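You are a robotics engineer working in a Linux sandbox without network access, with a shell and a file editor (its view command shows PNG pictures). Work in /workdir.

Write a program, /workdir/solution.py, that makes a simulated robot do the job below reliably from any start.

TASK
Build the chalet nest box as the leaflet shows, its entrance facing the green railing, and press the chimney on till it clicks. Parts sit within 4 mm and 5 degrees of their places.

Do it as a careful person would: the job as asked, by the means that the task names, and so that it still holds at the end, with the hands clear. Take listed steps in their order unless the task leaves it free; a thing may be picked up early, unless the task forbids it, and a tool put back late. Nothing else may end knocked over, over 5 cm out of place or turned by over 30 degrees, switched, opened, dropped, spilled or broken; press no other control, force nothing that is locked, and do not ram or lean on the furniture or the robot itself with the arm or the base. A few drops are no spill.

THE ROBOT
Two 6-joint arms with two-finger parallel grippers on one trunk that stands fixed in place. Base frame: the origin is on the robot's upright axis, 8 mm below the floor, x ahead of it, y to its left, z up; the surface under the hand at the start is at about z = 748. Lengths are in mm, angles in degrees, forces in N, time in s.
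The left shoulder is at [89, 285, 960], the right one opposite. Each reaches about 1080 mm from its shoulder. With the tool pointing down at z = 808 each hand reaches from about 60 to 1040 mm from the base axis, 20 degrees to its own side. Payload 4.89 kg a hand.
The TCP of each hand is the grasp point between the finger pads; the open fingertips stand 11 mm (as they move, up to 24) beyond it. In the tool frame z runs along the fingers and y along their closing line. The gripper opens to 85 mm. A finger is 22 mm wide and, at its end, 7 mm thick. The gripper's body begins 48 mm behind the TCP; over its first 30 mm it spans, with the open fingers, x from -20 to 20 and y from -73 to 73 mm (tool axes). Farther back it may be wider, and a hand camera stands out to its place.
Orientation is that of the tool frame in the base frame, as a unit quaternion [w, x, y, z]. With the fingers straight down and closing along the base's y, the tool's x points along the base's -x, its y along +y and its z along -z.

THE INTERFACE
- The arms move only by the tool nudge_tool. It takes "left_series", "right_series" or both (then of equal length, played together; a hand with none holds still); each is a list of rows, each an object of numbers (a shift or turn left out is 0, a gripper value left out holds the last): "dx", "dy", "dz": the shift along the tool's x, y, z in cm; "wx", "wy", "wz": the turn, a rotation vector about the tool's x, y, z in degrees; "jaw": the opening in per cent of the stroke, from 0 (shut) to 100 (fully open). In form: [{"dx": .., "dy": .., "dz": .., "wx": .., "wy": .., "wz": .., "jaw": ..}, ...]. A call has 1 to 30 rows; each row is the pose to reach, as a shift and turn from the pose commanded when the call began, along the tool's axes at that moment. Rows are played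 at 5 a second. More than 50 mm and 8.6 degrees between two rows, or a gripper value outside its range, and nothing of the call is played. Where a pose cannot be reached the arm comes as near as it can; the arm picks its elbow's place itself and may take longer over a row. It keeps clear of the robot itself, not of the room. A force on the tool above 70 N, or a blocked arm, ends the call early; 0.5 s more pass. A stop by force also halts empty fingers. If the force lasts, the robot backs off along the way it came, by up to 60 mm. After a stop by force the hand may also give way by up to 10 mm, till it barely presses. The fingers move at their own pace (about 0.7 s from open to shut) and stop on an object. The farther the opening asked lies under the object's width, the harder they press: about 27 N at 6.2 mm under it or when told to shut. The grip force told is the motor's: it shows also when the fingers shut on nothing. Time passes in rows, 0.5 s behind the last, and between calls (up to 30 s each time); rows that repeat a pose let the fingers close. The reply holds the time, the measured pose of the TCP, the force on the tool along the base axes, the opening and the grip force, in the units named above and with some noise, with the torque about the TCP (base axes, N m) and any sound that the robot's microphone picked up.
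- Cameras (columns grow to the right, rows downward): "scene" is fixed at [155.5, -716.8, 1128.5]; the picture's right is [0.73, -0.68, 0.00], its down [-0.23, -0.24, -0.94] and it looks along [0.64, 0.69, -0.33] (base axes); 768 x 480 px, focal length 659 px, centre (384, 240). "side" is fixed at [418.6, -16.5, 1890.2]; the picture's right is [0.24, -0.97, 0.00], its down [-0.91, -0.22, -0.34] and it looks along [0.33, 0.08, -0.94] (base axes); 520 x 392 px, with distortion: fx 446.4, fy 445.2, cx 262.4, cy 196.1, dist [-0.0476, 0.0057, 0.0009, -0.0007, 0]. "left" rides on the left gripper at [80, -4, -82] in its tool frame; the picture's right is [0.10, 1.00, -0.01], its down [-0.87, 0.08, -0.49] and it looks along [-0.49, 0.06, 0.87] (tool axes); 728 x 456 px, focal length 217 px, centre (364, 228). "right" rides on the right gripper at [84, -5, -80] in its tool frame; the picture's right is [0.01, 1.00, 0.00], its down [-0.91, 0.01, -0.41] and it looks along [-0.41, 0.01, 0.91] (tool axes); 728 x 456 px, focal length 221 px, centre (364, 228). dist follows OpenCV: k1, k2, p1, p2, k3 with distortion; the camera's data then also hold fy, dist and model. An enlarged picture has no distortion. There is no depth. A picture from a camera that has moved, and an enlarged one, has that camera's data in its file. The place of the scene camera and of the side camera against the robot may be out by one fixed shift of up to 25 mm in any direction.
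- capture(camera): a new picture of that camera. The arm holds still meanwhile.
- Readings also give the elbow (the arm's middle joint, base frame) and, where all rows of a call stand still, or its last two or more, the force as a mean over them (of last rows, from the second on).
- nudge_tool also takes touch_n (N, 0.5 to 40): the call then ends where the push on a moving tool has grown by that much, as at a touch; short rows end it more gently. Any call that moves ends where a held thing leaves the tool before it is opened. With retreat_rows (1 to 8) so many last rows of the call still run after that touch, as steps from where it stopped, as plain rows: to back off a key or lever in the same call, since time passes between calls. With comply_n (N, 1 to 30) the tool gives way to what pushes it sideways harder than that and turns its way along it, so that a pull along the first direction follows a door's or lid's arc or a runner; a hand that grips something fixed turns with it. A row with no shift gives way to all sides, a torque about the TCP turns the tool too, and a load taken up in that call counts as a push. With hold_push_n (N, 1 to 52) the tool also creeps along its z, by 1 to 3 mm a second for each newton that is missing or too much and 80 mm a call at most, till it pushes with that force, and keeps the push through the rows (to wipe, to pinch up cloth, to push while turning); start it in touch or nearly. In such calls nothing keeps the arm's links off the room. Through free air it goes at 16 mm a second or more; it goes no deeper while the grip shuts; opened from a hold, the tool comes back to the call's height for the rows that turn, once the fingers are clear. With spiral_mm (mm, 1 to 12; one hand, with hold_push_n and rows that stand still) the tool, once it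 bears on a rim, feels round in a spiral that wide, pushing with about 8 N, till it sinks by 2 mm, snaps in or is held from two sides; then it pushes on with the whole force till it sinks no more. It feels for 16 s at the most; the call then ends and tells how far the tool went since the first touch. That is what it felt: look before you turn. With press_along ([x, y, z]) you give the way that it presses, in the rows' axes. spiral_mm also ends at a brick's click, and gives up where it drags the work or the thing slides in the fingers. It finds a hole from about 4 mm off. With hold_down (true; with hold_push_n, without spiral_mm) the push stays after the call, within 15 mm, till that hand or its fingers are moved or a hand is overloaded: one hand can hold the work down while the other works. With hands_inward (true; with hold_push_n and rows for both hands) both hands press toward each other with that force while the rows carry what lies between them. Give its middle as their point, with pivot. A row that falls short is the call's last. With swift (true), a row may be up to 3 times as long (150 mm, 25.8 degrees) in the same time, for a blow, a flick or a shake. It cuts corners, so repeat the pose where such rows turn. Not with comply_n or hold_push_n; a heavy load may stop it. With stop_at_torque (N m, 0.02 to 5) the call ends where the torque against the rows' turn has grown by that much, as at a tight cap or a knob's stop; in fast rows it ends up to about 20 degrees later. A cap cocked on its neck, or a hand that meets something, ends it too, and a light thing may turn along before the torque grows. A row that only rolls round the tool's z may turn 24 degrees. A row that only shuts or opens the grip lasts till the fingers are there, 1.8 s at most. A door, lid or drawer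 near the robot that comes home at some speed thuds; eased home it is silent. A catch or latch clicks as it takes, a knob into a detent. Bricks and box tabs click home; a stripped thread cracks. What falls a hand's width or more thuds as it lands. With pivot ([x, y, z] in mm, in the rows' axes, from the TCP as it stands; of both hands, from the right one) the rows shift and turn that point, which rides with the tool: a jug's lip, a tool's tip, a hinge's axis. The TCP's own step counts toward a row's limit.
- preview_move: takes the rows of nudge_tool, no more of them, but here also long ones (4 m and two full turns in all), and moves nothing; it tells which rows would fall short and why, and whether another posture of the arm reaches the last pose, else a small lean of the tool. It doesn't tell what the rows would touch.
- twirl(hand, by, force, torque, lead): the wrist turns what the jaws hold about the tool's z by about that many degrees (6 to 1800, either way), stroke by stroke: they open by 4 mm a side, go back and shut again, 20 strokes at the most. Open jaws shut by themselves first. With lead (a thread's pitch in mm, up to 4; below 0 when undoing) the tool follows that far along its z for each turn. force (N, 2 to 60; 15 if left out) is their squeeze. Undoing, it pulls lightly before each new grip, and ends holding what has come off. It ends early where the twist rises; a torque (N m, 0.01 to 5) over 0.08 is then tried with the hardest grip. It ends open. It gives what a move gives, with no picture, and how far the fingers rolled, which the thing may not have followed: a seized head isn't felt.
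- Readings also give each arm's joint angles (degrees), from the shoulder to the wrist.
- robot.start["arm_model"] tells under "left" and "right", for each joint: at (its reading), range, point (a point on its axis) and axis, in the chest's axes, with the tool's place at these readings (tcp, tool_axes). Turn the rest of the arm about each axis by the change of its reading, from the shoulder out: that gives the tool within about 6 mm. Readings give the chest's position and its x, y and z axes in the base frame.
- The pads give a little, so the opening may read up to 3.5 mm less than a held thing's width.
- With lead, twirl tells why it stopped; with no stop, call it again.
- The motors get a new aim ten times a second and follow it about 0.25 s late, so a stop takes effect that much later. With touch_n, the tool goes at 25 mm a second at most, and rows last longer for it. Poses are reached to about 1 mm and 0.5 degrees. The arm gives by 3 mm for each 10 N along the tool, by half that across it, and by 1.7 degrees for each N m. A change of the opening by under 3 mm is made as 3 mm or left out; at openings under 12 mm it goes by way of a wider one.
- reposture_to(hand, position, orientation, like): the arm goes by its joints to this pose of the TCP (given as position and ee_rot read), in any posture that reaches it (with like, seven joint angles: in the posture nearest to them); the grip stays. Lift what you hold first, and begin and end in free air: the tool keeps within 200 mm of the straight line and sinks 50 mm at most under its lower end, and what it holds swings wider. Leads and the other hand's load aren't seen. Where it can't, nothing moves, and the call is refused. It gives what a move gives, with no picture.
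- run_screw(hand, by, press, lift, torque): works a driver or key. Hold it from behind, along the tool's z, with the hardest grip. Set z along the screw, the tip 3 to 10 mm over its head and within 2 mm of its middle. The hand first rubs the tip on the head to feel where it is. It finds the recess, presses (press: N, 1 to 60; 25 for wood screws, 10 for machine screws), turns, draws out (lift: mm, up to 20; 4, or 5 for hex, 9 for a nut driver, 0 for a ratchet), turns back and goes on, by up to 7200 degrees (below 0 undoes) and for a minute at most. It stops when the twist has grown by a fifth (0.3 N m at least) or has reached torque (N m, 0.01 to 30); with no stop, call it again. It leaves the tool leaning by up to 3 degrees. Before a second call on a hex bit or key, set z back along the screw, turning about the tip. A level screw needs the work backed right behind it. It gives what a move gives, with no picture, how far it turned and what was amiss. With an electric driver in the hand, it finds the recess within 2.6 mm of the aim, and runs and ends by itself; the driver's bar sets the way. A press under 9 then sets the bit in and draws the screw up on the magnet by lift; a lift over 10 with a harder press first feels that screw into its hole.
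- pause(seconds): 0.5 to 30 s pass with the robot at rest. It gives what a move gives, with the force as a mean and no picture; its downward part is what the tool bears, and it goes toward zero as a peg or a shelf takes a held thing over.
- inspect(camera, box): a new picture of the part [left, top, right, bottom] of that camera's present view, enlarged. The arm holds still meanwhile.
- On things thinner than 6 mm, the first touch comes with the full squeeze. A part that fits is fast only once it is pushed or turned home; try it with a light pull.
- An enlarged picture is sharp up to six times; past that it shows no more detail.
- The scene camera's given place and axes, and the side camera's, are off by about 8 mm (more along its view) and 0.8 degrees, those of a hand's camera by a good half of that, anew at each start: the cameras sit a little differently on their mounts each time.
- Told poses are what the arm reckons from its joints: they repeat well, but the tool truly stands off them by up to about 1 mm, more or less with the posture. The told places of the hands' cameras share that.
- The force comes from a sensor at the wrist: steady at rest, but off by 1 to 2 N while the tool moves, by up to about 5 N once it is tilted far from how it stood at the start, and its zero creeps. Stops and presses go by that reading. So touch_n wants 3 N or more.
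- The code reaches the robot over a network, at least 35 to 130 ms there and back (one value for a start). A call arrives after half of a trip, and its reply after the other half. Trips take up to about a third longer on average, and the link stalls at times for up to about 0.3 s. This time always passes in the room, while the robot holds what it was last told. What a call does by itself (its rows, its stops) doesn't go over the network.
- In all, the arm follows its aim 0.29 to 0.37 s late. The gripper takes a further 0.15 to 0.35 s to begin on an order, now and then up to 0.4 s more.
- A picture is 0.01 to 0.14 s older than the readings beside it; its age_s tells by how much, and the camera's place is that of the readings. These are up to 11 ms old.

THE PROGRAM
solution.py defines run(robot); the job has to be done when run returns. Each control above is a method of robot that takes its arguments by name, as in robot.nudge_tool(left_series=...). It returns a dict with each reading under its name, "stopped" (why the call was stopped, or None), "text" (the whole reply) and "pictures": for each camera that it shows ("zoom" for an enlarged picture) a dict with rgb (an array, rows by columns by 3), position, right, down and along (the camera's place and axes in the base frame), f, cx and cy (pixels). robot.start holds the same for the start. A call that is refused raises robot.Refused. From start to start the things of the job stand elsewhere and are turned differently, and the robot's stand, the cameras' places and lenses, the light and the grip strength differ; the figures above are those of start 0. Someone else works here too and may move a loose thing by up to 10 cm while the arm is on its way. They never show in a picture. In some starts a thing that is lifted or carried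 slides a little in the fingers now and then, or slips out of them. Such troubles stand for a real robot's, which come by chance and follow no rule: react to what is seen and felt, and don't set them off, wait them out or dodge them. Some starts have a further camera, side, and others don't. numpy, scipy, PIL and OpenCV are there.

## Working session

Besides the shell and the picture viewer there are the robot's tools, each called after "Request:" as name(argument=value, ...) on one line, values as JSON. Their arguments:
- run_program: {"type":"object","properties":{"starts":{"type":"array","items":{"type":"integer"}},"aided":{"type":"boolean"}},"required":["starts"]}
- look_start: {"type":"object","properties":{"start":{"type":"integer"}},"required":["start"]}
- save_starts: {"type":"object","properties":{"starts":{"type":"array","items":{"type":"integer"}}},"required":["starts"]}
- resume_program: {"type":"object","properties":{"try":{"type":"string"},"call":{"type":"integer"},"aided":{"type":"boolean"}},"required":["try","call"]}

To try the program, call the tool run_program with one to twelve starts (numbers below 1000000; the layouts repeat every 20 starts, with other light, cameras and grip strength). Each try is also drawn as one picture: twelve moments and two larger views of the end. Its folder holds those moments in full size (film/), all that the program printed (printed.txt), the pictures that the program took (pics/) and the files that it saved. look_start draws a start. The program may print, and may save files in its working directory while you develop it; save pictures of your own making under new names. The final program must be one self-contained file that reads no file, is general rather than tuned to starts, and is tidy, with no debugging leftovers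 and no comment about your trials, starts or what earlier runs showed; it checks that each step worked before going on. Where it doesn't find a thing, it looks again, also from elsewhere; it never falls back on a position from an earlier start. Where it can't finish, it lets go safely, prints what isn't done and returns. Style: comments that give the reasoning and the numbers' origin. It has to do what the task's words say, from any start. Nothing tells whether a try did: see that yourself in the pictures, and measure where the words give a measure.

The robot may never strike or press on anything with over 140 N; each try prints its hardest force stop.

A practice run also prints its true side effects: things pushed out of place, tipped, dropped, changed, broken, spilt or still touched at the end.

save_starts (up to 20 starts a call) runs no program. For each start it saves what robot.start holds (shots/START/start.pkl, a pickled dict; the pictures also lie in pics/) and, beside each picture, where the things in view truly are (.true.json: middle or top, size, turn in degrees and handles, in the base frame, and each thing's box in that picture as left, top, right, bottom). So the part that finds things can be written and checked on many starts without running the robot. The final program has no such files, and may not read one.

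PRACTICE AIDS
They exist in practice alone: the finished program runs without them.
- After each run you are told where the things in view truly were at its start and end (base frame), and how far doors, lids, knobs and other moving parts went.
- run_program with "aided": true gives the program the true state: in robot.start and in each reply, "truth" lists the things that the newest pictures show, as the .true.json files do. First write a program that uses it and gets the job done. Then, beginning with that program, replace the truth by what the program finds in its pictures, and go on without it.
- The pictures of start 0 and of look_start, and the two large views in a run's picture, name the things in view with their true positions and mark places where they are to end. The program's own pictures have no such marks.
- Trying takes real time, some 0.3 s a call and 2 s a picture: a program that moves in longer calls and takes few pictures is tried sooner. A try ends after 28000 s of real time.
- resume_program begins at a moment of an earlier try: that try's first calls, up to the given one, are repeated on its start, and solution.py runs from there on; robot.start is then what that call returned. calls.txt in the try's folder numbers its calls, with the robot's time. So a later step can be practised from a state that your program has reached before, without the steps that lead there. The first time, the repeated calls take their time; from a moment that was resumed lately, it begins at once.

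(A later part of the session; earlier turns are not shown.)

```bash
cd /workdir && wc -l src/*.py dev/*.py && cat src/10_geometry.py src/20_kit.py
```

```text
   250 src/10_geometry.py
   127 src/20_kit.py
   248 src/30_vision.py
   323 src/40_search.py
   151 src/50_arms.py
   110 src/60_plans.py
   179 src/70_bench.py
   189 src/80_job.py
    35 dev/cal0.py
    77 dev/collect.py
    49 dev/data.py
    40 dev/dims.py
     7 dev/grid.py
    45 dev/hook.py
    13 dev/huep.py
    26 dev/lay.py
    11 dev/mask.py
    32 dev/mini.py
    26 dev/mini2.py
    12 dev/mont.py
    12 dev/mos.py
    11 dev/o2.py
    11 dev/o3.py
    17 dev/ortho.py
    21 dev/reach.py
    10 dev/reach2.py
    21 dev/room.py
    42 dev/rp.py
    30 dev/sfm.py
  1577 dev/sol.py
    18 dev/t2.py
    18 dev/t_det.py
    15 dev/t_plan.py
    29 dev/t_sift.py
     8 dev/t_tab.py
    21 dev/test1.py
     7 dev/truth.py
  3818 total
import functools
import itertools
from collections import namedtuple

import cv2
import numpy as np
from numpy.linalg import inv as inverse
from scipy.optimize import linear_sum_assignment
from scipy.spatial.transform import Rotation

# ======================================================================================
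# Poses: 4 x 4 matrices, lengths in mm, angles in degrees
# ======================================================================================

UP = np.array([0.0, 0.0, 1.0])
HANDS = ("left", "right")
SIDE = {"left": 1, "right": -1}
OTHER = {"left": "right", "right": "left"}


def shift(x=0.0, y=0.0, z=0.0):
    pose = np.eye(4)
    pose[:3, 3] = x, y, z
    return pose


def turn(x=0.0, y=0.0, z=0.0):
    """The turn by a rotation vector."""
    pose = np.eye(4)
    pose[:3, :3] = cv2.Rodrigues(np.radians(np.array([x, y, z], float)))[0]
    return pose


def motion(six):
    return shift(*six[:3]) @ turn(*six[3:6])


def as_six(pose):
    return np.r_[pose[:3, 3], Rotation.from_matrix(pose[:3, :3]).as_rotvec(degrees=True)]


def pose_of(position, rotation):
    pose = shift(*position)
    pose[:3, :3] = rotation.as_matrix()
    return pose


def apply(pose, points):
    return np.asarray(points, float) @ pose[:3, :3].T + pose[:3, 3]


def turned_about(point, rotation_vector, pose):
    """The pose, turned about a point; both the point and the turn are in the base frame."""
    return shift(*point) @ turn(*rotation_vector) @ shift(*-np.asarray(point)) @ pose


def unit(vectors):
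    return vectors / np.maximum(np.linalg.norm(vectors, axis=-1, keepdims=True), 1e-9)


def dot(a, b):
    return np.einsum("...i,...i->...", a, b)


def swing(a, b):
    """The rotation vector that takes direction a to direction b by the shortest way."""
    axis = np.cross(a, b)
    return unit(axis) * np.degrees(np.arctan2(np.linalg.norm(axis), np.dot(a, b)))


def heading(vector):
    return np.degrees(np.arctan2(vector[1], vector[0]))


def wrapped(angle):
    return (angle + 180.0) % 360.0 - 180.0


def lattice(*axes):
    return np.stack(np.meshgrid(*axes, indexing="ij"), -1).reshape(-1, len(axes)).astype(float)


# ======================================================================================
# Shapes: unions of convex prisms, with the edges and faces that a camera can see
# ======================================================================================


class Prism:
    """A convex outline in (x, z), drawn out along y, with edges rounded by `rounding`."""

    def __init__(self, outline, span, colour=None, rounding=0.0, pose=np.eye(4)):
        outline = np.array(outline, float)
        count = len(outline)
        self.colour, self.rounding = colour, rounding
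        near, far = (apply(pose, np.insert(outline, 1, y, axis=1)) for y in span)
        self.corners = np.vstack([near, far])
        self.faces = [np.array([near[i], near[(i + 1) % count], far[(i + 1) % count], far[i]])
                      for i in range(count)] + [near, far]
        planes = []
        for face in self.faces:
            normal = unit(np.cross(face[1] - face[0], face[2] - face[1]))
            normal *= np.sign(normal @ (face[0] - self.corners.mean(0)))
            planes.append(np.r_[normal, -normal @ face[0]])
        self.planes = np.array(planes)
        normals = self.planes[:, :3]
        self.edges = []
        for i in range(count):
            j = (i + 1) % count
            self.edges += [(near[i], near[j], normals[i], normals[-2]),
                           (far[i], far[j], normals[i], normals[-1]),
                           (near[j], far[j], normals[i], normals[j])]


def block(xs, ys, zs, colour=None, rounding=0.0, pose=np.eye(4)):
    outline = [(xs[0], zs[0]), (xs[1], zs[0]), (xs[1], zs[1]), (xs[0], zs[1])]
    return Prism(outline, ys, colour, rounding, pose)


class Shape:
    """Prisms and flat circles (pose with z out of the face, radius, colour round about)."""

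    def __init__(self, prisms, circles=(), visible=True):
        self.prisms = prisms
        most = max(len(prism.planes) for prism in prisms)
        self.planes = np.array([np.resize(prism.planes, (most, 4)) for prism in prisms], np.float32)
        self.corners = np.vstack([prism.corners for prism in prisms])
        self.low, self.high = self.corners.min(0), self.corners.max(0)
        self.middle = (self.low + self.high) / 2
        self.radius = np.linalg.norm(self.high - self.middle)
        if visible:
            self._sample_edges(circles)
            self._sample_faces()

    def _heights(self, points):
        """How far each point lies outside each plane: prisms x faces x points."""
        return self.planes[..., :3] @ np.asarray(points, np.float32).T + self.planes[..., 3:]

    def distance(self, points):
        """A lower bound of the distance to the shape, below 0 inside it."""
        return self._heights(points).max(1).min(0)

    def blocks(self, eye, points, margin):
        """Whether the shape, grown by the margin, lies between the eye and each point."""
        rays = points - eye
        with np.errstate(divide="ignore", invalid="ignore"):
            a, b = (self.low - margin - eye) / rays, (self.high + margin - eye) / rays
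            hit = np.maximum(np.minimum(a, b).max(1), 0) < np.minimum(np.maximum(a, b).min(1), 1)
            if hit.any():
                start, end = self._heights(eye[None]) - margin, self._heights(points[hit]) - margin
                cut = start / (start - end)
                enter = np.where(start >= end, cut, 0).max(1, initial=0)
                leave = np.where(start < end, cut, 1).min(1, initial=1)
                hit[hit] = (enter < leave).any(0)
        return hit

    def _sample_edges(self, circles):
        """Points along the edges, each with its tangent and the normals of its two faces."""
        rows = []
        for prism in self.prisms:
            alike = Shape([p for p in self.prisms if p.colour == prism.colour], visible=False)
            for start, end, first, second in prism.edges:
                length = np.linalg.norm(end - start)
                if length < 5:
                    continue
                # Short edges are sampled more densely: they alone fix a part along its length.
                count = int(round(1.3 * np.sqrt(length - 3)))
                tangent = (end - start) / length
                points = start + np.outer(1.5 + (np.arange(count) + 0.5) / count * (length - 3), tangent)
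                probes = [points + 0.3 * way for way in (first - second, second - first, first + second)]
                free = np.array([self.distance(probe) > 0 for probe in probes])
                seam = np.any([alike.distance(probe) <= 0 for probe in probes], 0)
                for point, open_ in zip(points[~seam], free.T[~seam]):
                    if open_.all():
                        faces, rounding = (first, second, first + second), prism.rounding
                    elif open_[0] != open_[1]:    # where it stands on something of another colour
                        faces, rounding = ((first, first, second) if open_[0] else (second, second, first)), 0
                    else:
                        continue
                    rows.append((point, tangent, *faces, rounding, COLOURS.index(prism.colour)))
        for pose, radius, colour in circles:
            for angle in np.arange(0, 360, 24):
                spoke = pose @ turn(z=angle)
                rows.append((apply(spoke, [radius, 0, 0]), spoke[:3, 1], spoke[:3, 2], spoke[:3, 2],
                             -spoke[:3, 0], 0, COLOURS.index(colour)))
        (self.edge, self.tangent, self.first, self.second, self.outward, self.rounding,
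         self.edge_colour) = map(np.array, zip(*rows))

    def _sample_faces(self):
        """Points on the open faces, clear of their edges, with normal and colour."""
        rows = []
        for prism in self.prisms:
            for face, plane in zip(prism.faces, prism.planes):
                along = unit(face[1] - face[0])
                axes = np.array([along, np.cross(plane[:3], along)])
                flat = (face - face[0]) @ axes.T
                size = np.ptp(flat, axis=0)
                counts = np.maximum(np.sqrt(size) * 0.8 - 0.8, 1).astype(int)
                grid = lattice(*[(np.arange(n) + 0.5) / n for n in counts]) * size + flat.min(0)
                points = face[0] + grid @ axes
                rim = np.sort(points @ prism.planes[:, :3].T + prism.planes[:, 3], 1)[:, -2]
                for point in points[(rim < -1.9) & (self.distance(points + plane[:3]) > 0.5)]:
                    rows.append((point, plane[:3], COLOURS.index(prism.colour)))
        self.skin, self.skin_normal, self.skin_colour = map(np.array, zip(*rows))

    def contour(self, eye):
        """The edges that face the eye: sample numbers, points, outward ways, which are outlines.

        A rounded edge shows where the line of sight grazes it, or, with both of its faces in
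        view, half way round.
        """
        sight = unit(eye - self.edge)
        facing = np.array([dot(self.first, sight), dot(self.second, sight)])
        outward = unit(np.cross(self.tangent, sight))
        outward *= np.where(dot(outward, self.outward) < 0, -1, 1)[:, None]
        both = self.first + self.second
        cosine = dot(self.first, self.second)
        outline = (facing.min(0) < 0.04) | (cosine > 0.999)
        rim = np.where(outline[:, None], outward, unit(both))
        points = self.edge + self.rounding[:, None] * (rim - both / (1 + cosine)[:, None])
        seen = np.flatnonzero((facing.max(0) > 0.08) & (np.abs(dot(self.tangent, sight)) < 0.95))
        seen = seen[~self.blocks(eye, self.edge[seen] + 0.4 * unit(both[seen]), 0.0)]
        return seen, points[seen], outward[seen], outline[seen]


class Body:
    """A shape at a pose."""

    def __init__(self, kind, shape, pose, margin=0.8):
        self.kind, self.shape, self.pose = kind, shape, pose
        self.margin = margin    # edges that it all but hides are not used either

    def at(self, pose):
        return Body(self.kind, self.shape, pose, self.margin)

    @property
    def middle(self):
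        return apply(self.pose, self.shape.middle)

    @property
    def corners(self):
        return apply(self.pose, self.shape.corners)

    def distance(self, points):
        return self.shape.distance(apply(inverse(self.pose), points))

    def hides(self, eye, points):
        back = inverse(self.pose)
        return self.shape.blocks(apply(back, eye), apply(back, points), self.margin)


# ======================================================================================
# The kit.  Its sizes were measured in rectified close pictures and are given for a kit whose
# long logs are 180 mm long; a kit is larger or smaller as a whole, by a factor that is
# measured at the start.  Each part has x along it, y across it and z up from its foot.
# ======================================================================================

# A hue is (log red/green, log green/blue), less that of the grey table.  Each material has a
# sector of that plane: (least and most strength, least and most angle).  The sectors are wide,
# since light and paint vary; parts are told apart by their shape.
SECTORS = {"pale": (0.075, 0.50, 8, 112), "brown": (0.15, 1.00, 8, 82), "red": (0.24, 1.50, -30, 36),
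           "green": (0.12, 1.00, 112, 195), "grey": (-1.0, 0.12, -400, 400), "paper": (-1.0, 0.25, -400, 400)}
COLOURS = list(SECTORS)

THICK = (-7.0, 7.0)                    # logs, gables and ridge beam alike
NOTCH_HALF, NOTCH_DEPTH = 7.8, 10.2    # so a joint has 0.8 mm of play to either side
LOG_HEIGHT = 40.0
CORNER_X, CORNER_Y = 68.0, 55.0        # the walls' crossings, from the middle of the box
DECK = 26.0                            # the floor's top; its railing stands at +x
PITCH, APEX = 35.0, 64.7               # a gable's slopes, and the height at which they would meet
PEG_DOWN, PEG_LENGTH = 49.0, 9.0       # a peg stands square to the slope, so far down from the apex
RING_HEIGHT, RING_RADIUS = 27.3, 16.5  # the green ring round the entrance, on both faces
RIDGE_SEAT, RIDGE_NOTCH, RIDGE_HEIGHT, TENON = 51.0, 6.0, 32.0, 13.0
HOLE_Y, BATTEN_Y = 22.0, -6.0          # from a roof board's middle toward the ridge


class Kit:
    """The parts' shapes at one scale, and the leaflet's steps."""

    def __init__(self, scale):
        self.scale = scale
        gable = self._gable()
        self.shapes = {"floor": self._floor(), "long log": self._log(90, CORNER_X, "brown"),
                       "short log": self._log(75, CORNER_Y, "pale"), "entrance gable": gable,
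                       "plain gable": gable, "ridge beam": self._ridge(), "roof board": self._board(),
                       "chimney": self._chimney()}
        self.steps = [(kind, self.scaled(place)) for kind, place in self._leaflet()]

    def scaled(self, pose):
        return shift(*pose[:3, 3] * (self.scale - 1)) @ pose

    def body(self, kind, pose):
        return Body(kind, self.shapes[kind], pose)

    @staticmethod
    def _leaflet():
        """Each part with its place on the floor, in order; each course lies half a log higher."""
        sides = [shift(y=way * CORNER_Y) for way in (1, -1)]
        ends = [shift(x=way * CORNER_X) @ turn(z=90) for way in (1, -1)]
        for course in range(5):
            for wall in ends if course % 2 else sides:
                yield "short log" if course % 2 else "long log", shift(z=DECK + course * LOG_HEIGHT / 2) @ wall
        eaves = shift(z=DECK + 5 * LOG_HEIGHT / 2)
        yield "entrance gable", eaves @ ends[0]
        yield "plain gable", eaves @ ends[1]
        ridge = eaves @ shift(z=RIDGE_SEAT - RIDGE_NOTCH)
        yield "ridge beam", ridge
        for yaw in (0, 180):
            yield "roof board", eaves @ shift(z=APEX) @ turn(z=yaw) @ turn(x=PITCH) @ shift(y=-PEG_DOWN - HOLE_Y)
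        yield "chimney", ridge @ shift(z=RIDGE_HEIGHT)

    def _bar(self, xs, ys, zs, colour, rounding=0.0, pose=np.eye(4)):
        return block(*np.array([xs, ys, zs]) * self.scale, colour, rounding, self.scaled(pose))

    def _beside_notches(self, half, notch, *looks):
        spans = [(-half, -notch - NOTCH_HALF), (NOTCH_HALF - notch, notch - NOTCH_HALF), (notch + NOTCH_HALF, half)]
        return [self._bar(span, THICK, *looks) for span in spans]

    def _at_notches(self, notch, *looks):
        return [self._bar((x - NOTCH_HALF, x + NOTCH_HALF), THICK, *looks) for x in (-notch, notch)]

    def _log(self, half, notch, colour):
        return Shape(self._beside_notches(half, notch, (0, LOG_HEIGHT), colour, 2)
                     + self._at_notches(notch, (NOTCH_DEPTH, LOG_HEIGHT - NOTCH_DEPTH), colour, 0.3))

    def _floor(self):
        prisms = [self._bar((-100, 130), (-95, 95), (2, DECK), "brown", 2.5),
                  self._bar((118.5, 125.5), (-85, 85), (49, 53), "green", 0.5)]
        prisms += [self._bar((119, 123), (y - 4.5, y + 4.5), (DECK, 49), "green") for y in range(-80, 81, 20)]
        for way in (1, -1):    # the sills are the upper halves of short logs
            sill = shift(way * CORNER_X, 0, DECK) @ turn(z=90)
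            prisms += self._beside_notches(75, CORNER_Y, (0, LOG_HEIGHT / 2), "pale", 2, sill)
            prisms += self._at_notches(CORNER_Y, (0, LOG_HEIGHT / 2 - NOTCH_DEPTH), "pale", 0.3, sill)
        return Shape(prisms)

    def _gable(self):
        prisms = self._beside_notches(75, CORNER_Y, (0, NOTCH_DEPTH), "pale", 1)
        prisms.append(self._bar((-NOTCH_HALF, NOTCH_HALF), THICK, (NOTCH_DEPTH, RIDGE_SEAT), "pale", 0.3))
        slope = [(x, APEX - x * np.tan(np.radians(PITCH))) for x in (75, NOTCH_HALF)]
        half = np.array([(NOTCH_HALF, NOTCH_DEPTH), (75, NOTCH_DEPTH)] + slope) * self.scale
        for way in (1, -1):
            peg = shift(z=APEX) @ turn(y=way * PITCH) @ shift(x=way * PEG_DOWN)
            prisms += [Prism(half * [way, 1], np.array(THICK) * self.scale, "pale", 1),
                       self._bar((-3, 3), (-3, 3), (0, PEG_LENGTH), "brown", 2.5, peg)]
        return Shape(prisms)

    def _ridge(self):
        return Shape(self._beside_notches(100, CORNER_X, (0, RIDGE_NOTCH), "green", 1)
                     + [self._bar((-100, 100), THICK, (RIDGE_NOTCH, RIDGE_HEIGHT), "green", 1),
                        self._bar((-5, 5), (-5, 5), (RIDGE_HEIGHT, RIDGE_HEIGHT + TENON), "brown", 1.5)])

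    def _board(self):
        holes = [(self.scaled(shift(way * CORNER_X, HOLE_Y, 8)), 4 * self.scale, "red") for way in (1, -1)]
        return Shape([self._bar((-100, 100), (-58, 58), (0, 8), "red", 0.5),
                      self._bar((-85, 85), np.add(THICK, BATTEN_Y), (8, 22), "brown", 1.5)], holes)

    def _chimney(self):
        return Shape([self._bar((-14, 14), (-14, 14), (0, 33), "grey", 0.8),
                      self._bar((-16, 16), (-16, 16), (33, 37), "red", 0.8)])


def fingertip(gap):
    """How far the fingertips stand beyond the TCP: they swing on 57 mm links, 11 to 24 mm."""
    return np.sqrt(57.0 ** 2 - (gap / 2 - 6.0) ** 2) - 33.0


def gripper_shape(gap):
    """The gripper in the tool frame, as measured in a picture taken along its x."""
    inner, tip = gap / 2, fingertip(gap)
    prisms = [block((-37, 37), (-40, 40), (-200, -85)), block((-16, 16), (-30, 30), (-85, -49))]
    for way in (90, -90):
        finger = [(inner, tip), (inner + 7.5, tip), (inner + 12, tip - 36), (inner, tip - 36)]
        knuckle = [(inner, tip - 36), (inner + 12, tip - 36), (inner + 31, tip - 42), (68 + gap / 17, -68),
                   (60, -85), (min(inner, 6), -85), (min(inner, 6), -70)]
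        prisms += [Prism(finger, (-11, 11), pose=turn(z=way)), Prism(knuckle, (-18, 18), pose=turn(z=way))]
    return Shape(prisms, visible=False)
```

```bash
cd /workdir && cat src/30_vision.py
```

```text
# ======================================================================================
# Pictures, and the fitting of a shape's edges to the edges in them
# ======================================================================================


def hue_of(rgb):
    """Colour without brightness; the offset keeps the grain of dark pixels down."""
    logs = np.log(np.asarray(rgb, np.float32) + 6.0)
    return np.stack([logs[..., 0] - logs[..., 1], logs[..., 1] - logs[..., 2]], -1)


class Camera:
    """What is learnt about one camera at this start."""

    def __init__(self):
        self.mount = np.eye(4)    # from the place it is told to have to its true place
        self.grey = None          # the hue in which it shows the table


class Picture:
    def __init__(self, data, camera, screens=()):
        self.camera = camera
        self.screens = list(screens)    # the robot's own hands, as they stood
        self.rgb = cv2.GaussianBlur(np.asarray(data["rgb"], np.float32), (0, 0), 0.7)
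        self.size = np.array(self.rgb.shape[1::-1])
        self.focal = data["f"]
        self.centre = np.array([data["cx"], data["cy"]]) - 0.5    # pixel 0 spans 0 to 1
        axes = np.array([data["right"], data["down"], data["along"]]).T
        self.told = pose_of(data["position"], Rotation.from_matrix(axes))

    @property
    def pose(self):
        return self.told @ self.camera.mount

    @property
    def eye(self):
        return self.pose[:3, 3]

    def project(self, points):
        local = apply(inverse(self.pose), points)
        depth = np.maximum(local[..., 2], 1.0)
        return self.centre + self.focal * local[..., :2] / depth[..., None], depth

    def rays(self, pixels):
        return unit(np.c_[(pixels - self.centre) / self.focal, np.ones(len(pixels))])

    def frames(self, points, border=3):
        pixels, depth = self.project(points)
        return (depth > 20) & (pixels > border).all(-1) & (pixels < self.size - 1 - border).all(-1)

    def shows(self, points, others=()):
        seen, eye = self.frames(points), self.eye
        for body in self.screens + list(others):
            if seen.any():
                seen[seen] = ~body.hides(eye, points[seen])
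        return seen

    def sample(self, pixels):
        """The colours at a two-dimensional array of pixels."""
        return cv2.remap(self.rgb, pixels.astype(np.float32), None, cv2.INTER_LINEAR,
                         borderMode=cv2.BORDER_REPLICATE)

    def likeness(self, rgb, colour):
        """How well colours suit a material (its number in COLOURS), from 0 to 1."""
        least, most, first, last = np.moveaxis(np.array(list(SECTORS.values()), np.float32)[colour], -1, 0)
        hue = hue_of(rgb) - self.camera.grey
        strength = np.hypot(hue[..., 0], hue[..., 1])
        angle = (np.degrees(np.arctan2(hue[..., 1], hue[..., 0])) + 90) % 360 - 90
        fits = (ramp(strength - least, 0.05) * ramp(most - strength, 0.05)
                * ramp(angle - first, 12) * ramp(last - angle, 12))
        # In strong light the tops of pale parts burn out and lose their hue.
        return np.maximum(fits, ramp(rgb[..., 1] - 238, 10) * (colour == COLOURS.index("pale")))


def ramp(value, width):
    """A soft step at 0."""
    return np.clip(value / width + 0.5, 0, 1)


class Edges:
    """For each visible edge point of a body, the picture's edges on a line across it."""

    # Brightness and two colour differences: shadows change the first alone, so it counts less.
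    CHANNELS = np.array([[1 / 3, 1 / 3, 1 / 3], [1.5, -1.5, 0], [0, 1.5, -1.5]], np.float32)

    def __init__(self, picture, body, others, reach):
        shape, rotation = body.shape, body.pose[:3, :3]
        index, points, outward, outline = shape.contour(apply(inverse(body.pose), picture.eye))
        points = apply(body.pose, points)
        seen = picture.shows(points, others)
        self.picture, self.count = picture, int(seen.sum())
        self.index, self.points, self.outline = index[seen], points[seen], outline[seen]
        if not self.count:
            return
        self.outward = outward[seen] @ rotation.T
        self.pixels = picture.project(self.points)[0]
        along = unit(picture.project(self.points + shape.tangent[self.index] @ rotation.T)[0] - self.pixels)
        step = picture.project(self.points + self.outward)[0] - self.pixels
        step -= along * dot(step, along)[:, None]
        self.per_mm = np.linalg.norm(step, axis=1)
        self.across = unit(step)
        self.half = int(np.clip(reach * np.median(self.per_mm), 3, 90)) + 3
        line = np.arange(-self.half, self.half + 1)
        pixels = self.pixels[:, None] + line[None, :, None] * self.across[:, None]
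        rgb = sum(picture.sample(pixels + side * along[:, None]) for side in (-1.2, 0, 1.2)) / 3
        slope = np.linalg.norm(np.gradient(rgb @ self.CHANNELS.T, axis=1), axis=2)

        # An edge is a peak of the slope, placed between pixels by a parabola.  It counts by its
        # contrast, and by how well the colour just inside it suits the part.
        before, after = np.roll(slope, 1, 1), np.roll(slope, -1, 1)
        contrast = slope / (rgb.mean(2) + 30)
        peak = (slope > before) & (slope >= after) & (np.abs(line) < self.half - 1)
        inside = picture.likeness(np.roll(rgb, 2, 1), shape.edge_colour[self.index][:, None])
        self.merit = peak * contrast ** 2 / (contrast ** 2 + 0.04 ** 2) * (0.1 + 0.9 * inside)
        place = line + 0.5 * (after - before) / np.maximum(2 * slope - before - after, 1e-6)
        best = np.argsort(-self.merit, axis=1)[:, :6]
        self.peak_merit = np.take_along_axis(self.merit, best, 1)
        self.peak_offset = np.take_along_axis(place * peak, best, 1) / self.per_mm[:, None]

    def rates(self, frame):
        """How each edge point moves outward (mm) per mm and degree of a motion in that frame."""
        lever = np.radians(np.cross(self.points - frame[:3, 3], self.outward))
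        return np.hstack([self.outward @ frame[:3, :3], lever @ frame[:3, :3]])

    def match(self, expected, tolerance):
        """The offset (mm) of the best edge near each expected offset, and how good it is."""
        spread = np.hypot(tolerance, 0.7 / self.per_mm)[:, None]
        merit = self.peak_merit * np.exp(-0.5 * ((self.peak_offset - np.reshape(expected, (-1, 1))) / spread) ** 2)
        best = merit.argmax(1)[:, None]
        return np.take_along_axis(self.peak_offset, best, 1)[:, 0], np.take_along_axis(merit, best, 1)[:, 0]

    def weights(self, merit):
        """1 / variance.  Where a crease shows depends on the light, so outlines count more."""
        return merit / (np.where(self.outline, 0.4, 0.9) ** 2 + (0.6 / self.per_mm) ** 2)

    def votes(self, offsets, tolerance):
        """The summed merit of the edges near each row of offsets (trials x points, mm)."""
        blur = max(tolerance * np.median(self.per_mm), 0.8)
        soft = cv2.GaussianBlur(self.merit.astype(np.float32), (2 * int(3 * blur) + 1, 1), blur)
        soft = np.minimum(soft * blur * 2.5, 1) * np.where(self.outline, 1, 0.4)[:, None].astype(np.float32)
        soft[:, [0, -1]] = 0
        column = np.clip(offsets * self.per_mm.astype(np.float32) + self.half + 0.5, 0, 2 * self.half)
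        return soft[np.arange(self.count), column.astype(np.int32)].sum(1)


def settle(edges, rates, doubt, start, drift, tolerances):
    """Robust least squares for parameters that move the edges at the given rates.

    `doubt` is each parameter's standard deviation before the pictures, `drift` how far it has
    already been taken from that first guess.
    """
    answer, firmness = np.array(start, float), 1 / np.square(doubt)
    for tolerance in tolerances:
        matrix, pull = np.diag(firmness), -firmness * drift
        for found, rate in zip(edges, rates):
            offset, merit = found.match(rate @ answer, tolerance)
            weighted = rate.T * found.weights(merit)
            matrix, pull = matrix + weighted @ rate, pull + weighted @ offset
        answer = np.linalg.solve(matrix, pull)
    return answer


def best_trial(edges, rates, spans, steps, tolerance):
    """The best parameters on a grid, which a nearby wrong edge cannot trap."""
    trials = lattice(*[np.arange(-int(span / step), int(span / step) + 1) * step
                       for span, step in zip(spans, steps)]).astype(np.float32)
    score = sum(found.votes(trials @ rate.T.astype(np.float32), tolerance) for found, rate in zip(edges, rates))
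    return trials[np.argmax(score * (1 - 0.01 * np.square(trials / spans).sum(1)))]


# Standard deviations (mm, degrees) along and about x, y, z before a fit.
ON_TABLE = np.array([10, 10, 0.05, 0.01, 0.01, 10])
FREE = np.array([10, 10, 10, 10, 10, 10.0])


def edges_in(pictures, body, others, reach):
    found = [Edges(picture, body, others, reach) for picture in pictures]
    return [edges for edges in found if edges.count >= 6]


def fit_motion(bodies, pictures, others, frame, doubt, search=None):
    """The motion (in the base frame) that lays the bodies' edges on those in the pictures.

    `search` is how far each of the six motions in `frame` is tried on a grid first.
    """
    moved, drift = np.eye(4), np.zeros(6)
    rounds = [(2.5, (1.2, 0.9, 0.7, 0.5)), (1.5, (0.5, 0.4, 0.4))]
    if search is not None:
        search = np.array(search, float)
        tried = np.flatnonzero(search)
        lever = np.repeat([1, np.radians(0.7 * bodies[0].shape.radius)], 3)[tried]
        # The grid is as fine as about 4000 trials allow.
        step = max(1.0, (np.prod(2 * search[tried] * lever) / 4000) ** (1 / len(tried)))
        rounds.insert(0, (np.linalg.norm(search[tried] * lever), (step, step, 0.7 * step)))
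    for reach, tolerances in rounds:
        now = [body.at(moved @ body.pose) for body in bodies]
        edges = [found for body in now for found in edges_in(pictures, body, without(now, body) + others, reach)]
        if not edges:
            break
        rates, start = [found.rates(moved @ frame) for found in edges], np.zeros(6)
        if search is not None:
            start[tried] = best_trial(edges, [rate[:, tried] for rate in rates], search[tried],
                                      step / lever, 0.6 * step)
            search = None
        change = settle(edges, rates, doubt, start, drift, tolerances)
        drift += change
        moved = moved @ frame @ motion(change) @ inverse(frame)
    return moved


def fit(body, pictures, others, doubt, search=None):
    """One body, fitted by motions in a level frame at its middle that is headed along it."""
    frame = shift(*body.middle) @ turn(z=heading(body.pose[:3, 0]))
    return body.at(fit_motion([body], pictures, others, frame, doubt, search) @ body.pose)


def colour_support(body, pictures, others):
    """The share of the body's visible surface that has its colour, and how many points tell."""
    shape, votes = body.shape, [np.zeros(0)]
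    normals = shape.skin_normal @ body.pose[:3, :3].T
    points = apply(body.pose, shape.skin) + normals
    for picture in pictures:
        seen = dot(normals, unit(picture.eye - points)) > 0.25
        seen[seen] = picture.shows(points[seen], [body] + list(others))
        if seen.any():
            rgb = picture.sample(picture.project((points - normals)[seen])[0][None])[0]
            votes.append(picture.likeness(rgb, shape.skin_colour[seen]))
    votes = np.concatenate(votes)
    return votes.sum() / max(len(votes), 1), len(votes)


def support(body, pictures, others):
    """How well the pictures bear the body out, by its outline and its colour: 0 to 1."""
    edges = edges_in(pictures, body, others, 1.5)
    merits = np.concatenate([np.zeros(3)] + [found.match(0, 0.5)[1][found.outline] for found in edges])
    return merits.mean() * colour_support(body, pictures, others)[0]


def best_pictures(pictures, body, count):
    """Those that show the most of the body, and largest."""
    points = apply(body.pose, body.shape.skin[::3])

    def worth(picture):
        return picture.shows(points).mean() ** 2 * picture.focal ** 0.5 / np.linalg.norm(picture.eye - body.middle)

    return sorted(pictures, key=worth)[-count:]
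```

```bash
cd /workdir && cat src/40_search.py
```

```text
# ======================================================================================
# Finding things whose place is not known
# ======================================================================================

# The searched stretch of the base frame covers all that the arms can reach ahead of them.
MAP_CORNER, MAP_CELLS, CELL = np.array([100.0, -950.0]), (650, 1000), 2.0
LAYER = 10.0
TOLD_LEVEL = 748.0
MOUNT_DOUBT = np.array([5, 5, 7, 0.5, 0.5, 0.5])
SURE = 0.3


def from_above(picture, image, height):
    """An image of the picture's size, laid on the map as if all of it lay at that height."""
    lens = np.array([[picture.focal, 0, picture.centre[0]], [0, picture.focal, picture.centre[1]], [0, 0, 1]])
    cells = np.array([[0, CELL, MAP_CORNER[0]], [CELL, 0, MAP_CORNER[1]], [0, 0, height], [0, 0, 1]])
    return cv2.warpPerspective(image, lens @ inverse(picture.pose)[:3] @ cells, MAP_CELLS[::-1],
                               flags=cv2.INTER_LINEAR | cv2.WARP_INVERSE_MAP)


def open_view(picture, level, others=()):
    """1 at the pixels that look down on the table, at 25 degrees or more, past the fingers."""
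    columns, rows = picture.size // 8
    pixels = lattice(np.arange(rows), np.arange(columns))[:, ::-1] * 8 + 3.5
    rays = picture.rays(pixels) @ picture.pose[:3, :3].T
    free = rays[:, 2] < -np.sin(np.radians(25))
    free[free] = picture.shows(picture.eye + rays[free] * (level - picture.eye[2]) / rays[free, 2:], others)
    return cv2.resize(free.reshape(rows, columns).astype(np.float32), tuple(picture.size.tolist())) ** 4


class Occupancy:
    """Where wood, red and green may be, in layers over the table.

    A cell is empty if a picture shows bare table through it.  A part of another colour in
    front of it tells nothing.
    """

    FAMILY = np.array([0, 0, 1, 2, -1])    # by COLOURS: both woods are one, grey cannot be told

    def __init__(self, pictures, table, others=(), layers=6):
        self.table, level = table, table[2, 3]
        sums = np.zeros((layers, *MAP_CELLS, 4), np.float32)
        for picture in pictures:
            pale, brown, red, green = np.moveaxis(picture.likeness(picture.rgb[:, :, None], np.arange(4)), 2, 0)
            wood = np.maximum(pale, brown)
            image = np.dstack([wood, red, green, 1 - np.max([wood, red, green], 0)])
            image = (image * open_view(picture, level, others)[..., None]).astype(np.float32)
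            for layer in range(layers):
                sums[layer] += from_above(picture, image, level + (layer + 0.5) * LAYER)
        for layer in sums:
            against = 3 * layer[..., 3:] + 0.1 * layer.sum(2, keepdims=True) + 0.05
            layer /= layer + against
        self.cells = sums[..., :3].copy()

    def at(self, spots, offsets, family):
        """The cells at map spots (n x 2) plus offsets (m x 3, mm; z from the table): n x m."""
        strides = np.array(self.cells.strides) // self.cells.itemsize
        layer = np.clip(offsets[:, 2] // LAYER, 0, len(self.cells) - 1)
        steps = np.c_[layer, np.rint(offsets[:, :2] / CELL), family].astype(int)
        return self.cells.take((spots @ strides[1:3])[:, None] + steps @ strides, mode="clip")

    def candidates(self, shape, rest, count, slack=4.0):
        """Poses at which the shape, resting so, is filled and has air round it; best first."""
        family = self.FAMILY[shape.skin_colour]
        points, normals = apply(rest, shape.skin), shape.skin_normal @ rest[:3, :3].T
        inner, outer = points - 0.7 * slack * normals, points + slack * normals
        inside = np.flatnonzero(family >= 0)
        around = (family >= 0) & (shape.distance(apply(inverse(rest), outer)) > 0.7 * slack)
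        # Each side and each colour counts alike, however small: the ends tell long from short.
        sides = [np.flatnonzero(around & (normals[:, axis] * way > 0.55)) for axis in (0, 1) for way in (-1, 1)]
        sides = [side[::len(side) // 8 + 1] for side in sides if len(side)]
        fills = [inside[family[inside] == one] for one in np.unique(family[inside])]
        fills = [fill[::len(fill) // 30 + 1] for fill in fills if len(fill) > 5]
        main = max(fills, key=len)
        core = main[np.argsort(np.linalg.norm(inner[main, :2], axis=1))[[0, -1, -2, -3]]]
        stride = int(slack // 3)
        spots = lattice(*[np.arange(0, n, stride) for n in MAP_CELLS]).astype(int)
        spots = spots[self.at(spots, inner[core[:1]] * UP, family[core[:1]])[:, 0] > 0.3]
        on_table = (MAP_CORNER + spots * CELL - self.table[:2, 3]) @ self.table[:2, :2]
        spots = spots[(np.abs(on_table) < TABLE_HALF).all(1)]
        found = [np.zeros((0, 4))]
        for yaw in range(0, 360, 3):
            filled, empty = apply(turn(z=yaw), inner), apply(turn(z=yaw), outer)
            likely = spots[self.at(spots, filled[core], family[core]).mean(1) > 0.4]
            score = (np.mean([self.at(likely, filled[fill], family[fill]).mean(1) for fill in fills], 0)
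                     - np.mean([self.at(likely, empty[side], family[side]).mean(1) for side in sides], 0))
            found.append(np.c_[score, MAP_CORNER + likely * CELL, np.full(len(likely), yaw)][score > 0.22])
        found, poses = np.vstack(found), []
        while len(found) and len(poses) < count:
            _, x, y, yaw = found[found[:, 0].argmax()]
            frame = shift(x, y, self.table[2, 3]) @ turn(z=yaw)
            poses.append(frame @ rest)
            apart = np.abs((found[:, 1:3] - [x, y]) @ frame[:2, :2])
            found = found[(apart > [25, 12]).any(1) | (np.abs(wrapped(2 * (found[:, 3] - yaw))) > 40)]
        return poses


def resting(shape, lean=np.eye(4), height=0.0):
    """The shape's pose when it is turned so, with its middle over the origin and its foot at z = height."""
    middle, foot = apply(lean, shape.middle), apply(lean, shape.corners)[:, 2].min()
    return shift(-middle[0], -middle[1], height - foot) @ lean


def overlap(first, second):
    """Whether two bodies claim the same room."""
    return near(first, second) and any(
        (a.distance(apply(b.pose, b.shape.skin - 3 * b.shape.skin_normal)) < 0).mean() > 0.08
        for a, b in ((first, second), (second, first)))


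def near(first, second):
    return np.linalg.norm(first.middle - second.middle) < first.shape.radius + second.shape.radius


def without(bodies, body):
    return [other for other in bodies if other is not body]


def cameras_of(pictures):
    return list(dict.fromkeys(picture.camera for picture in pictures))


def table_hue(pictures):
    """The commonest hue among the pixels that are neither dark nor strongly coloured."""
    rgb = np.vstack([picture.rgb[:picture.size[1] * 2 // 3:4, ::4].reshape(-1, 3) for picture in pictures])
    hues = hue_of(rgb[(rgb[:, 1] > 60) & (rgb.max(1) < 245)])
    grey = np.array([0.03, 0.07], np.float32)    # the table is a slightly warm grey
    for radius in (0.2, 0.12, 0.08, 0.05, 0.05):
        grey = np.median(hues[np.linalg.norm(hues - grey, axis=1) < radius], 0)
    return grey


def features(picture):
    """Rays (in the camera's axes) through a picture's marked points, and their descriptions."""
    grey = cv2.cvtColor(picture.rgb, cv2.COLOR_RGB2GRAY).astype(np.uint8)
    finder = cv2.SIFT_create(1200, contrastThreshold=0.012, enable_precise_upscale=True)
    points, looks = finder.detectAndCompute(grey, None)
    rays = picture.rays(np.array([point.pt for point in points]))
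    free = picture.shows(apply(picture.pose, 300 * rays))
    return rays[free], np.sqrt(looks / looks.sum(1, keepdims=True))[free]


def calibrate(pictures):
    """Set the cameras' mounts so that rays to the same marks meet.

    A hand camera sits up to a centimetre off its told place, a joint has 0.8 mm of play.  The
    wood's grain and the leaflet's print serve as marks, so nothing need be recognised yet.
    """
    marks, pairs = [features(picture) for picture in pictures], []
    for i, j in itertools.combinations(range(len(pictures)), 2):
        unlike = 1 - marks[i][1] @ marks[j][1].T
        mate, nearest = unlike.argmin(1), np.partition(unlike, 1, axis=1)
        sure = (nearest[:, 0] < 0.55 * nearest[:, 1]) & (unlike.argmin(0)[mate] == np.arange(len(mate)))
        pairs.append((np.tile([i, j], (sure.sum(), 1)), np.stack([marks[i][0][sure], marks[j][0][mate[sure]]], 1)))
    views, rays = map(np.concatenate, zip(*pairs))
    cameras = cameras_of(pictures)

    def misses(mounts):
        """Set the mounts, and tell by how many pixels the two rays of each pair pass each other."""
        for camera, mount in zip(cameras, mounts.reshape(-1, 6)):
            camera.mount = motion(mount)
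        poses = np.array([picture.pose for picture in pictures])[views]
        eyes, ways = poses[..., :3, 3], np.einsum("...ij,...j->...i", poses[..., :3, :3], rays)
        normals = np.cross((eyes[:, 0] - eyes[:, 1])[:, None], ways)
        return pictures[0].focal * dot(normals[:, 0], ways[:, 1]) / np.linalg.norm(normals, axis=(1, 2))

    firmness = np.tile(MOUNT_DOUBT, len(cameras)) ** -2.0
    mounts = np.zeros(len(firmness))
    for tolerance in (6, 4, 3, 2, 1.5, 1, 0.7, 0.5, 0.4, 0.4):
        miss = misses(mounts)
        rates = np.array([(misses(mounts + 0.001 * one) - miss) / 0.001 for one in np.eye(len(mounts))])
        weighted = rates * (tolerance / (tolerance ** 2 + miss ** 2)) ** 2
        mounts -= np.linalg.solve(weighted @ rates.T + np.diag(firmness), weighted @ miss + firmness * mounts)
    misses(mounts)


def table_level(pictures):
    """The height at which the grain of the bare table, seen from all sides, falls together."""
    grains = []
    for picture in pictures:
        logs = np.log(picture.rgb.mean(2) + 10)
        grain = np.clip(logs - cv2.GaussianBlur(logs, (0, 0), 4), -0.05, 0.05)
        bare = cv2.erode(picture.likeness(cv2.blur(picture.rgb, (3, 3)), COLOURS.index("grey")), np.ones((9, 9)))
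        grains.append((grain * bare * open_view(picture, TOLD_LEVEL)).astype(np.float32))

    def agreement(level):
        return np.square(sum(from_above(picture, grain, level) for picture, grain in zip(pictures, grains))).sum()

    rough = max(TOLD_LEVEL + np.arange(-30, 25, 3), key=agreement)
    return max(rough + np.arange(-2, 2.1, 0.5), key=agreement)


def adjust(pictures, bodies, kit, reaches):
    """Refine the mounts, the table's height, the kit's size and the parts' places together."""
    cameras = cameras_of(pictures)
    doubt = np.r_[5, 0.05, np.tile(MOUNT_DOUBT / 3, len(cameras)), np.tile([5, 5, 5], len(bodies))]
    drift = np.zeros(len(doubt))
    mounts, places = np.split(np.arange(2, len(doubt)), [6 * len(cameras)])
    mounts, places = mounts.reshape(-1, 6), places.reshape(-1, 3)
    for reach in reaches:
        edges, rates = [], []
        for body, place in zip(bodies, places):
            for found in edges_in(best_pictures(pictures, body, 8), body, without(bodies, body), reach):
                rate = np.zeros((found.count, len(doubt)))
                rate[:, [*place, 0]] = found.rates(body.pose)[:, [0, 1, 5, 2]]
                rate[:, 1] = dot(found.points - body.pose[:3, 3], found.outward)
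                rate[:, mounts[cameras.index(found.picture.camera)]] = -found.rates(found.picture.pose)
                edges.append(found)
                rates.append(rate)
        change = settle(edges, rates, doubt, 0 * drift, drift, reach / np.array([3, 3, 4, 5]))
        drift += change
        kit = Kit(kit.scale * (1 + change[1]))
        bodies = [kit.body(body.kind, body.pose @ shift(x, y, change[0]) @ turn(z=yaw))
                  for body, (x, y, yaw) in zip(bodies, change[places])]
        for camera, mount in zip(cameras, change[mounts]):
            camera.mount = camera.mount @ motion(mount)
    return bodies, kit


def find_floor(pictures, occupancy):
    """The floor, with the kit of its size, and how well the pictures bear it out."""
    kits, found = [Kit(scale) for scale in (1.0, 0.92, 0.96, 1.04, 1.08)], [(0, None, None)]
    for pose in occupancy.candidates(kits[0].shapes["floor"], shift(x=-15), 3, slack=12):
        views = best_pictures(pictures, kits[0].body("floor", pose), 4)
        for kit in kits:
            floor = fit(kit.body("floor", pose), views, [], [10, 10, 2, 0.01, 0.01, 10], (16, 16, 0, 0, 0, 6))
            found.append((support(floor, views, []), floor, kit))
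        if max(one[0] for one in found) > 0.35:
            break
    return max(found, key=lambda one: one[0])


def ring_shade(gable, pictures, others, scale):
    """The red in the ring's place over the red beside it: about 1 if plain, 0.4 at the entrance."""
    ratios = []
    for picture, way in itertools.product(pictures, (1, -1)):
        face = gable.pose @ shift(0, way * THICK[1] * scale, RING_HEIGHT * scale) @ turn(x=-90 * way)
        if dot(unit(picture.eye - face[:3, 3]), face[:3, 2]) > 0.25:
            spokes = np.array([turn(z=angle)[:3, 0] for angle in range(0, 360, 20)]) * scale
            ring, beside = apply(face, spokes * RING_RADIUS), apply(face, spokes * (RING_RADIUS + 8))
            seen = picture.shows(ring, others) & picture.shows(beside, others)
            reds = picture.sample(picture.project(np.array([ring, beside]))[0])[..., 0]
            ratios += list((reds[0] / (reds[1] + 1))[seen])
    return np.median(ratios) if len(ratios) > 5 else None


def find_parts(pictures, occupancy, kit, wanted, known, leans):
    """Parts of the wanted kinds, resting in one of the given ways, that are not yet known."""
    trials = []
    for kind in sorted({kind.replace("entrance", "plain") for kind in wanted}):
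        shape = kit.shapes[kind]
        for lean in leans:
            for pose in occupancy.candidates(shape, resting(shape, lean), 20):
                views = best_pictures(pictures, kit.body(kind, pose), 4)
                for yaw in (0, 180) if kind == "roof board" else (0,):
                    body = kit.body(kind, turned_about(apply(pose, shape.middle), yaw * UP, pose))
                    body = fit(body, views, known, ON_TABLE, (8, 4, 0, 0, 0, 400 / shape.radius))
                    trials.append((support(body, views, known), body, views))
    # The best are taken first.  What they hide no longer counts against the others.
    found, wanted = [], list(wanted)
    while trials:
        trials.sort(key=lambda trial: trial[0])
        score, body, _ = trials.pop()
        if score < SURE:
            break
        if "gable" in body.kind:
            shade = ring_shade(body, best_pictures(pictures, body, 10), known + found, kit.scale)
            if shade is None:
                continue
            body.kind = "entrance gable" if shade < 0.8 else "plain gable"
        if body.kind in wanted and not any(overlap(body, other) for other in known):
            wanted.remove(body.kind)
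            found.append(body)
            trials = [(support(one, views, known + found) if near(one, body) else score, one, views)
                      for score, one, views in trials if not overlap(one, body)]
    return found


# The furniture, measured in the pictures: half the table top's depth and width; a wall stands
# 18 mm beyond its left end, and the balcony's rail, 300 mm higher, 45 mm beyond its far edge.
TABLE_HALF = np.array([394.0, 639.0])
WALL_Y, RAIL_X, RAIL_Z = 657.0, 439.0, 305.0


def find_table(pictures, level):
    """The pose of the table top's middle, x away from the robot: the best-edged rectangle."""
    slopes, seen = np.zeros((2, *MAP_CELLS, 3), np.float32), np.zeros(MAP_CELLS, np.float32)
    for picture in pictures:
        logs = cv2.GaussianBlur(from_above(picture, np.log(picture.rgb + 20), level), (0, 0), 2)
        valid = cv2.erode(from_above(picture, open_view(picture, level), level), np.ones((13, 13)))
        seen += valid
        # Slopes of what is not at this height lie elsewhere in each picture, and average out.
        slopes += np.array(np.gradient(logs, axis=(0, 1))) * valid[..., None]
    slopes /= seen[..., None] + 1
    middle = np.array(MAP_CELLS) / 2
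    half_x, half_y = (TABLE_HALF / CELL).astype(int)
    best = (-1, None)
    for yaw in np.arange(-30, 30.1, 0.75):
        axes = turn(z=yaw)[:2, :2]
        warp = cv2.getRotationMatrix2D(tuple(middle[::-1]), -yaw, 1)
        along_x, along_y = (cv2.warpAffine(np.minimum(np.abs(np.tensordot(axis.astype(np.float32), slopes, 1)).sum(2), 0.08),
                                           warp, MAP_CELLS[::-1]) for axis in axes.T)
        long_sides = np.pad(cv2.blur(along_x, (2 * half_y, 1), borderType=cv2.BORDER_CONSTANT), ((half_x, half_x), (0, 0)))
        ends = np.pad(cv2.blur(along_y, (1, 2 * half_x), borderType=cv2.BORDER_CONSTANT), ((0, 0), (half_y, half_y)))
        score = (np.sqrt(np.abs([long_sides[:-2 * half_x], long_sides[2 * half_x:],
                                 ends[:, :-2 * half_y], ends[:, 2 * half_y:]]))).sum(0)
        if score.max() > best[0]:
            cell = middle + axes @ (np.unravel_index(score.argmax(), score.shape) - middle)
            best = (score.max(), shift(*(MAP_CORNER + cell * CELL), level) @ turn(z=yaw))
    return best[1]


def find_furniture(pictures, table):
    """What the arms have to keep off.  The leaflet leans on its stand behind the table's middle."""
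    sheet = Shape([block((0, 280), (-195, 195), (-3, 0), "paper", pose=turn(y=-60))])
    leaflet = Body("leaflet", sheet, table @ shift(195, 15), margin=3)
    leaflet = fit(leaflet, pictures, [], ON_TABLE, (50, 50, 0, 0, 0, 6))
    room = Shape([block((-900, 900), (WALL_Y, WALL_Y + 300), (-100, 2000)),
                  block((RAIL_X, RAIL_X + 300), (-2000, 2000), (-100, RAIL_Z))], visible=False)
    top = Shape([block((-TABLE_HALF[0], TABLE_HALF[0]), (-2000, TABLE_HALF[1]), (-300, 0))], visible=False)
    return [leaflet, Body("wall and rail", room, table), Body("table", top, table)]
```

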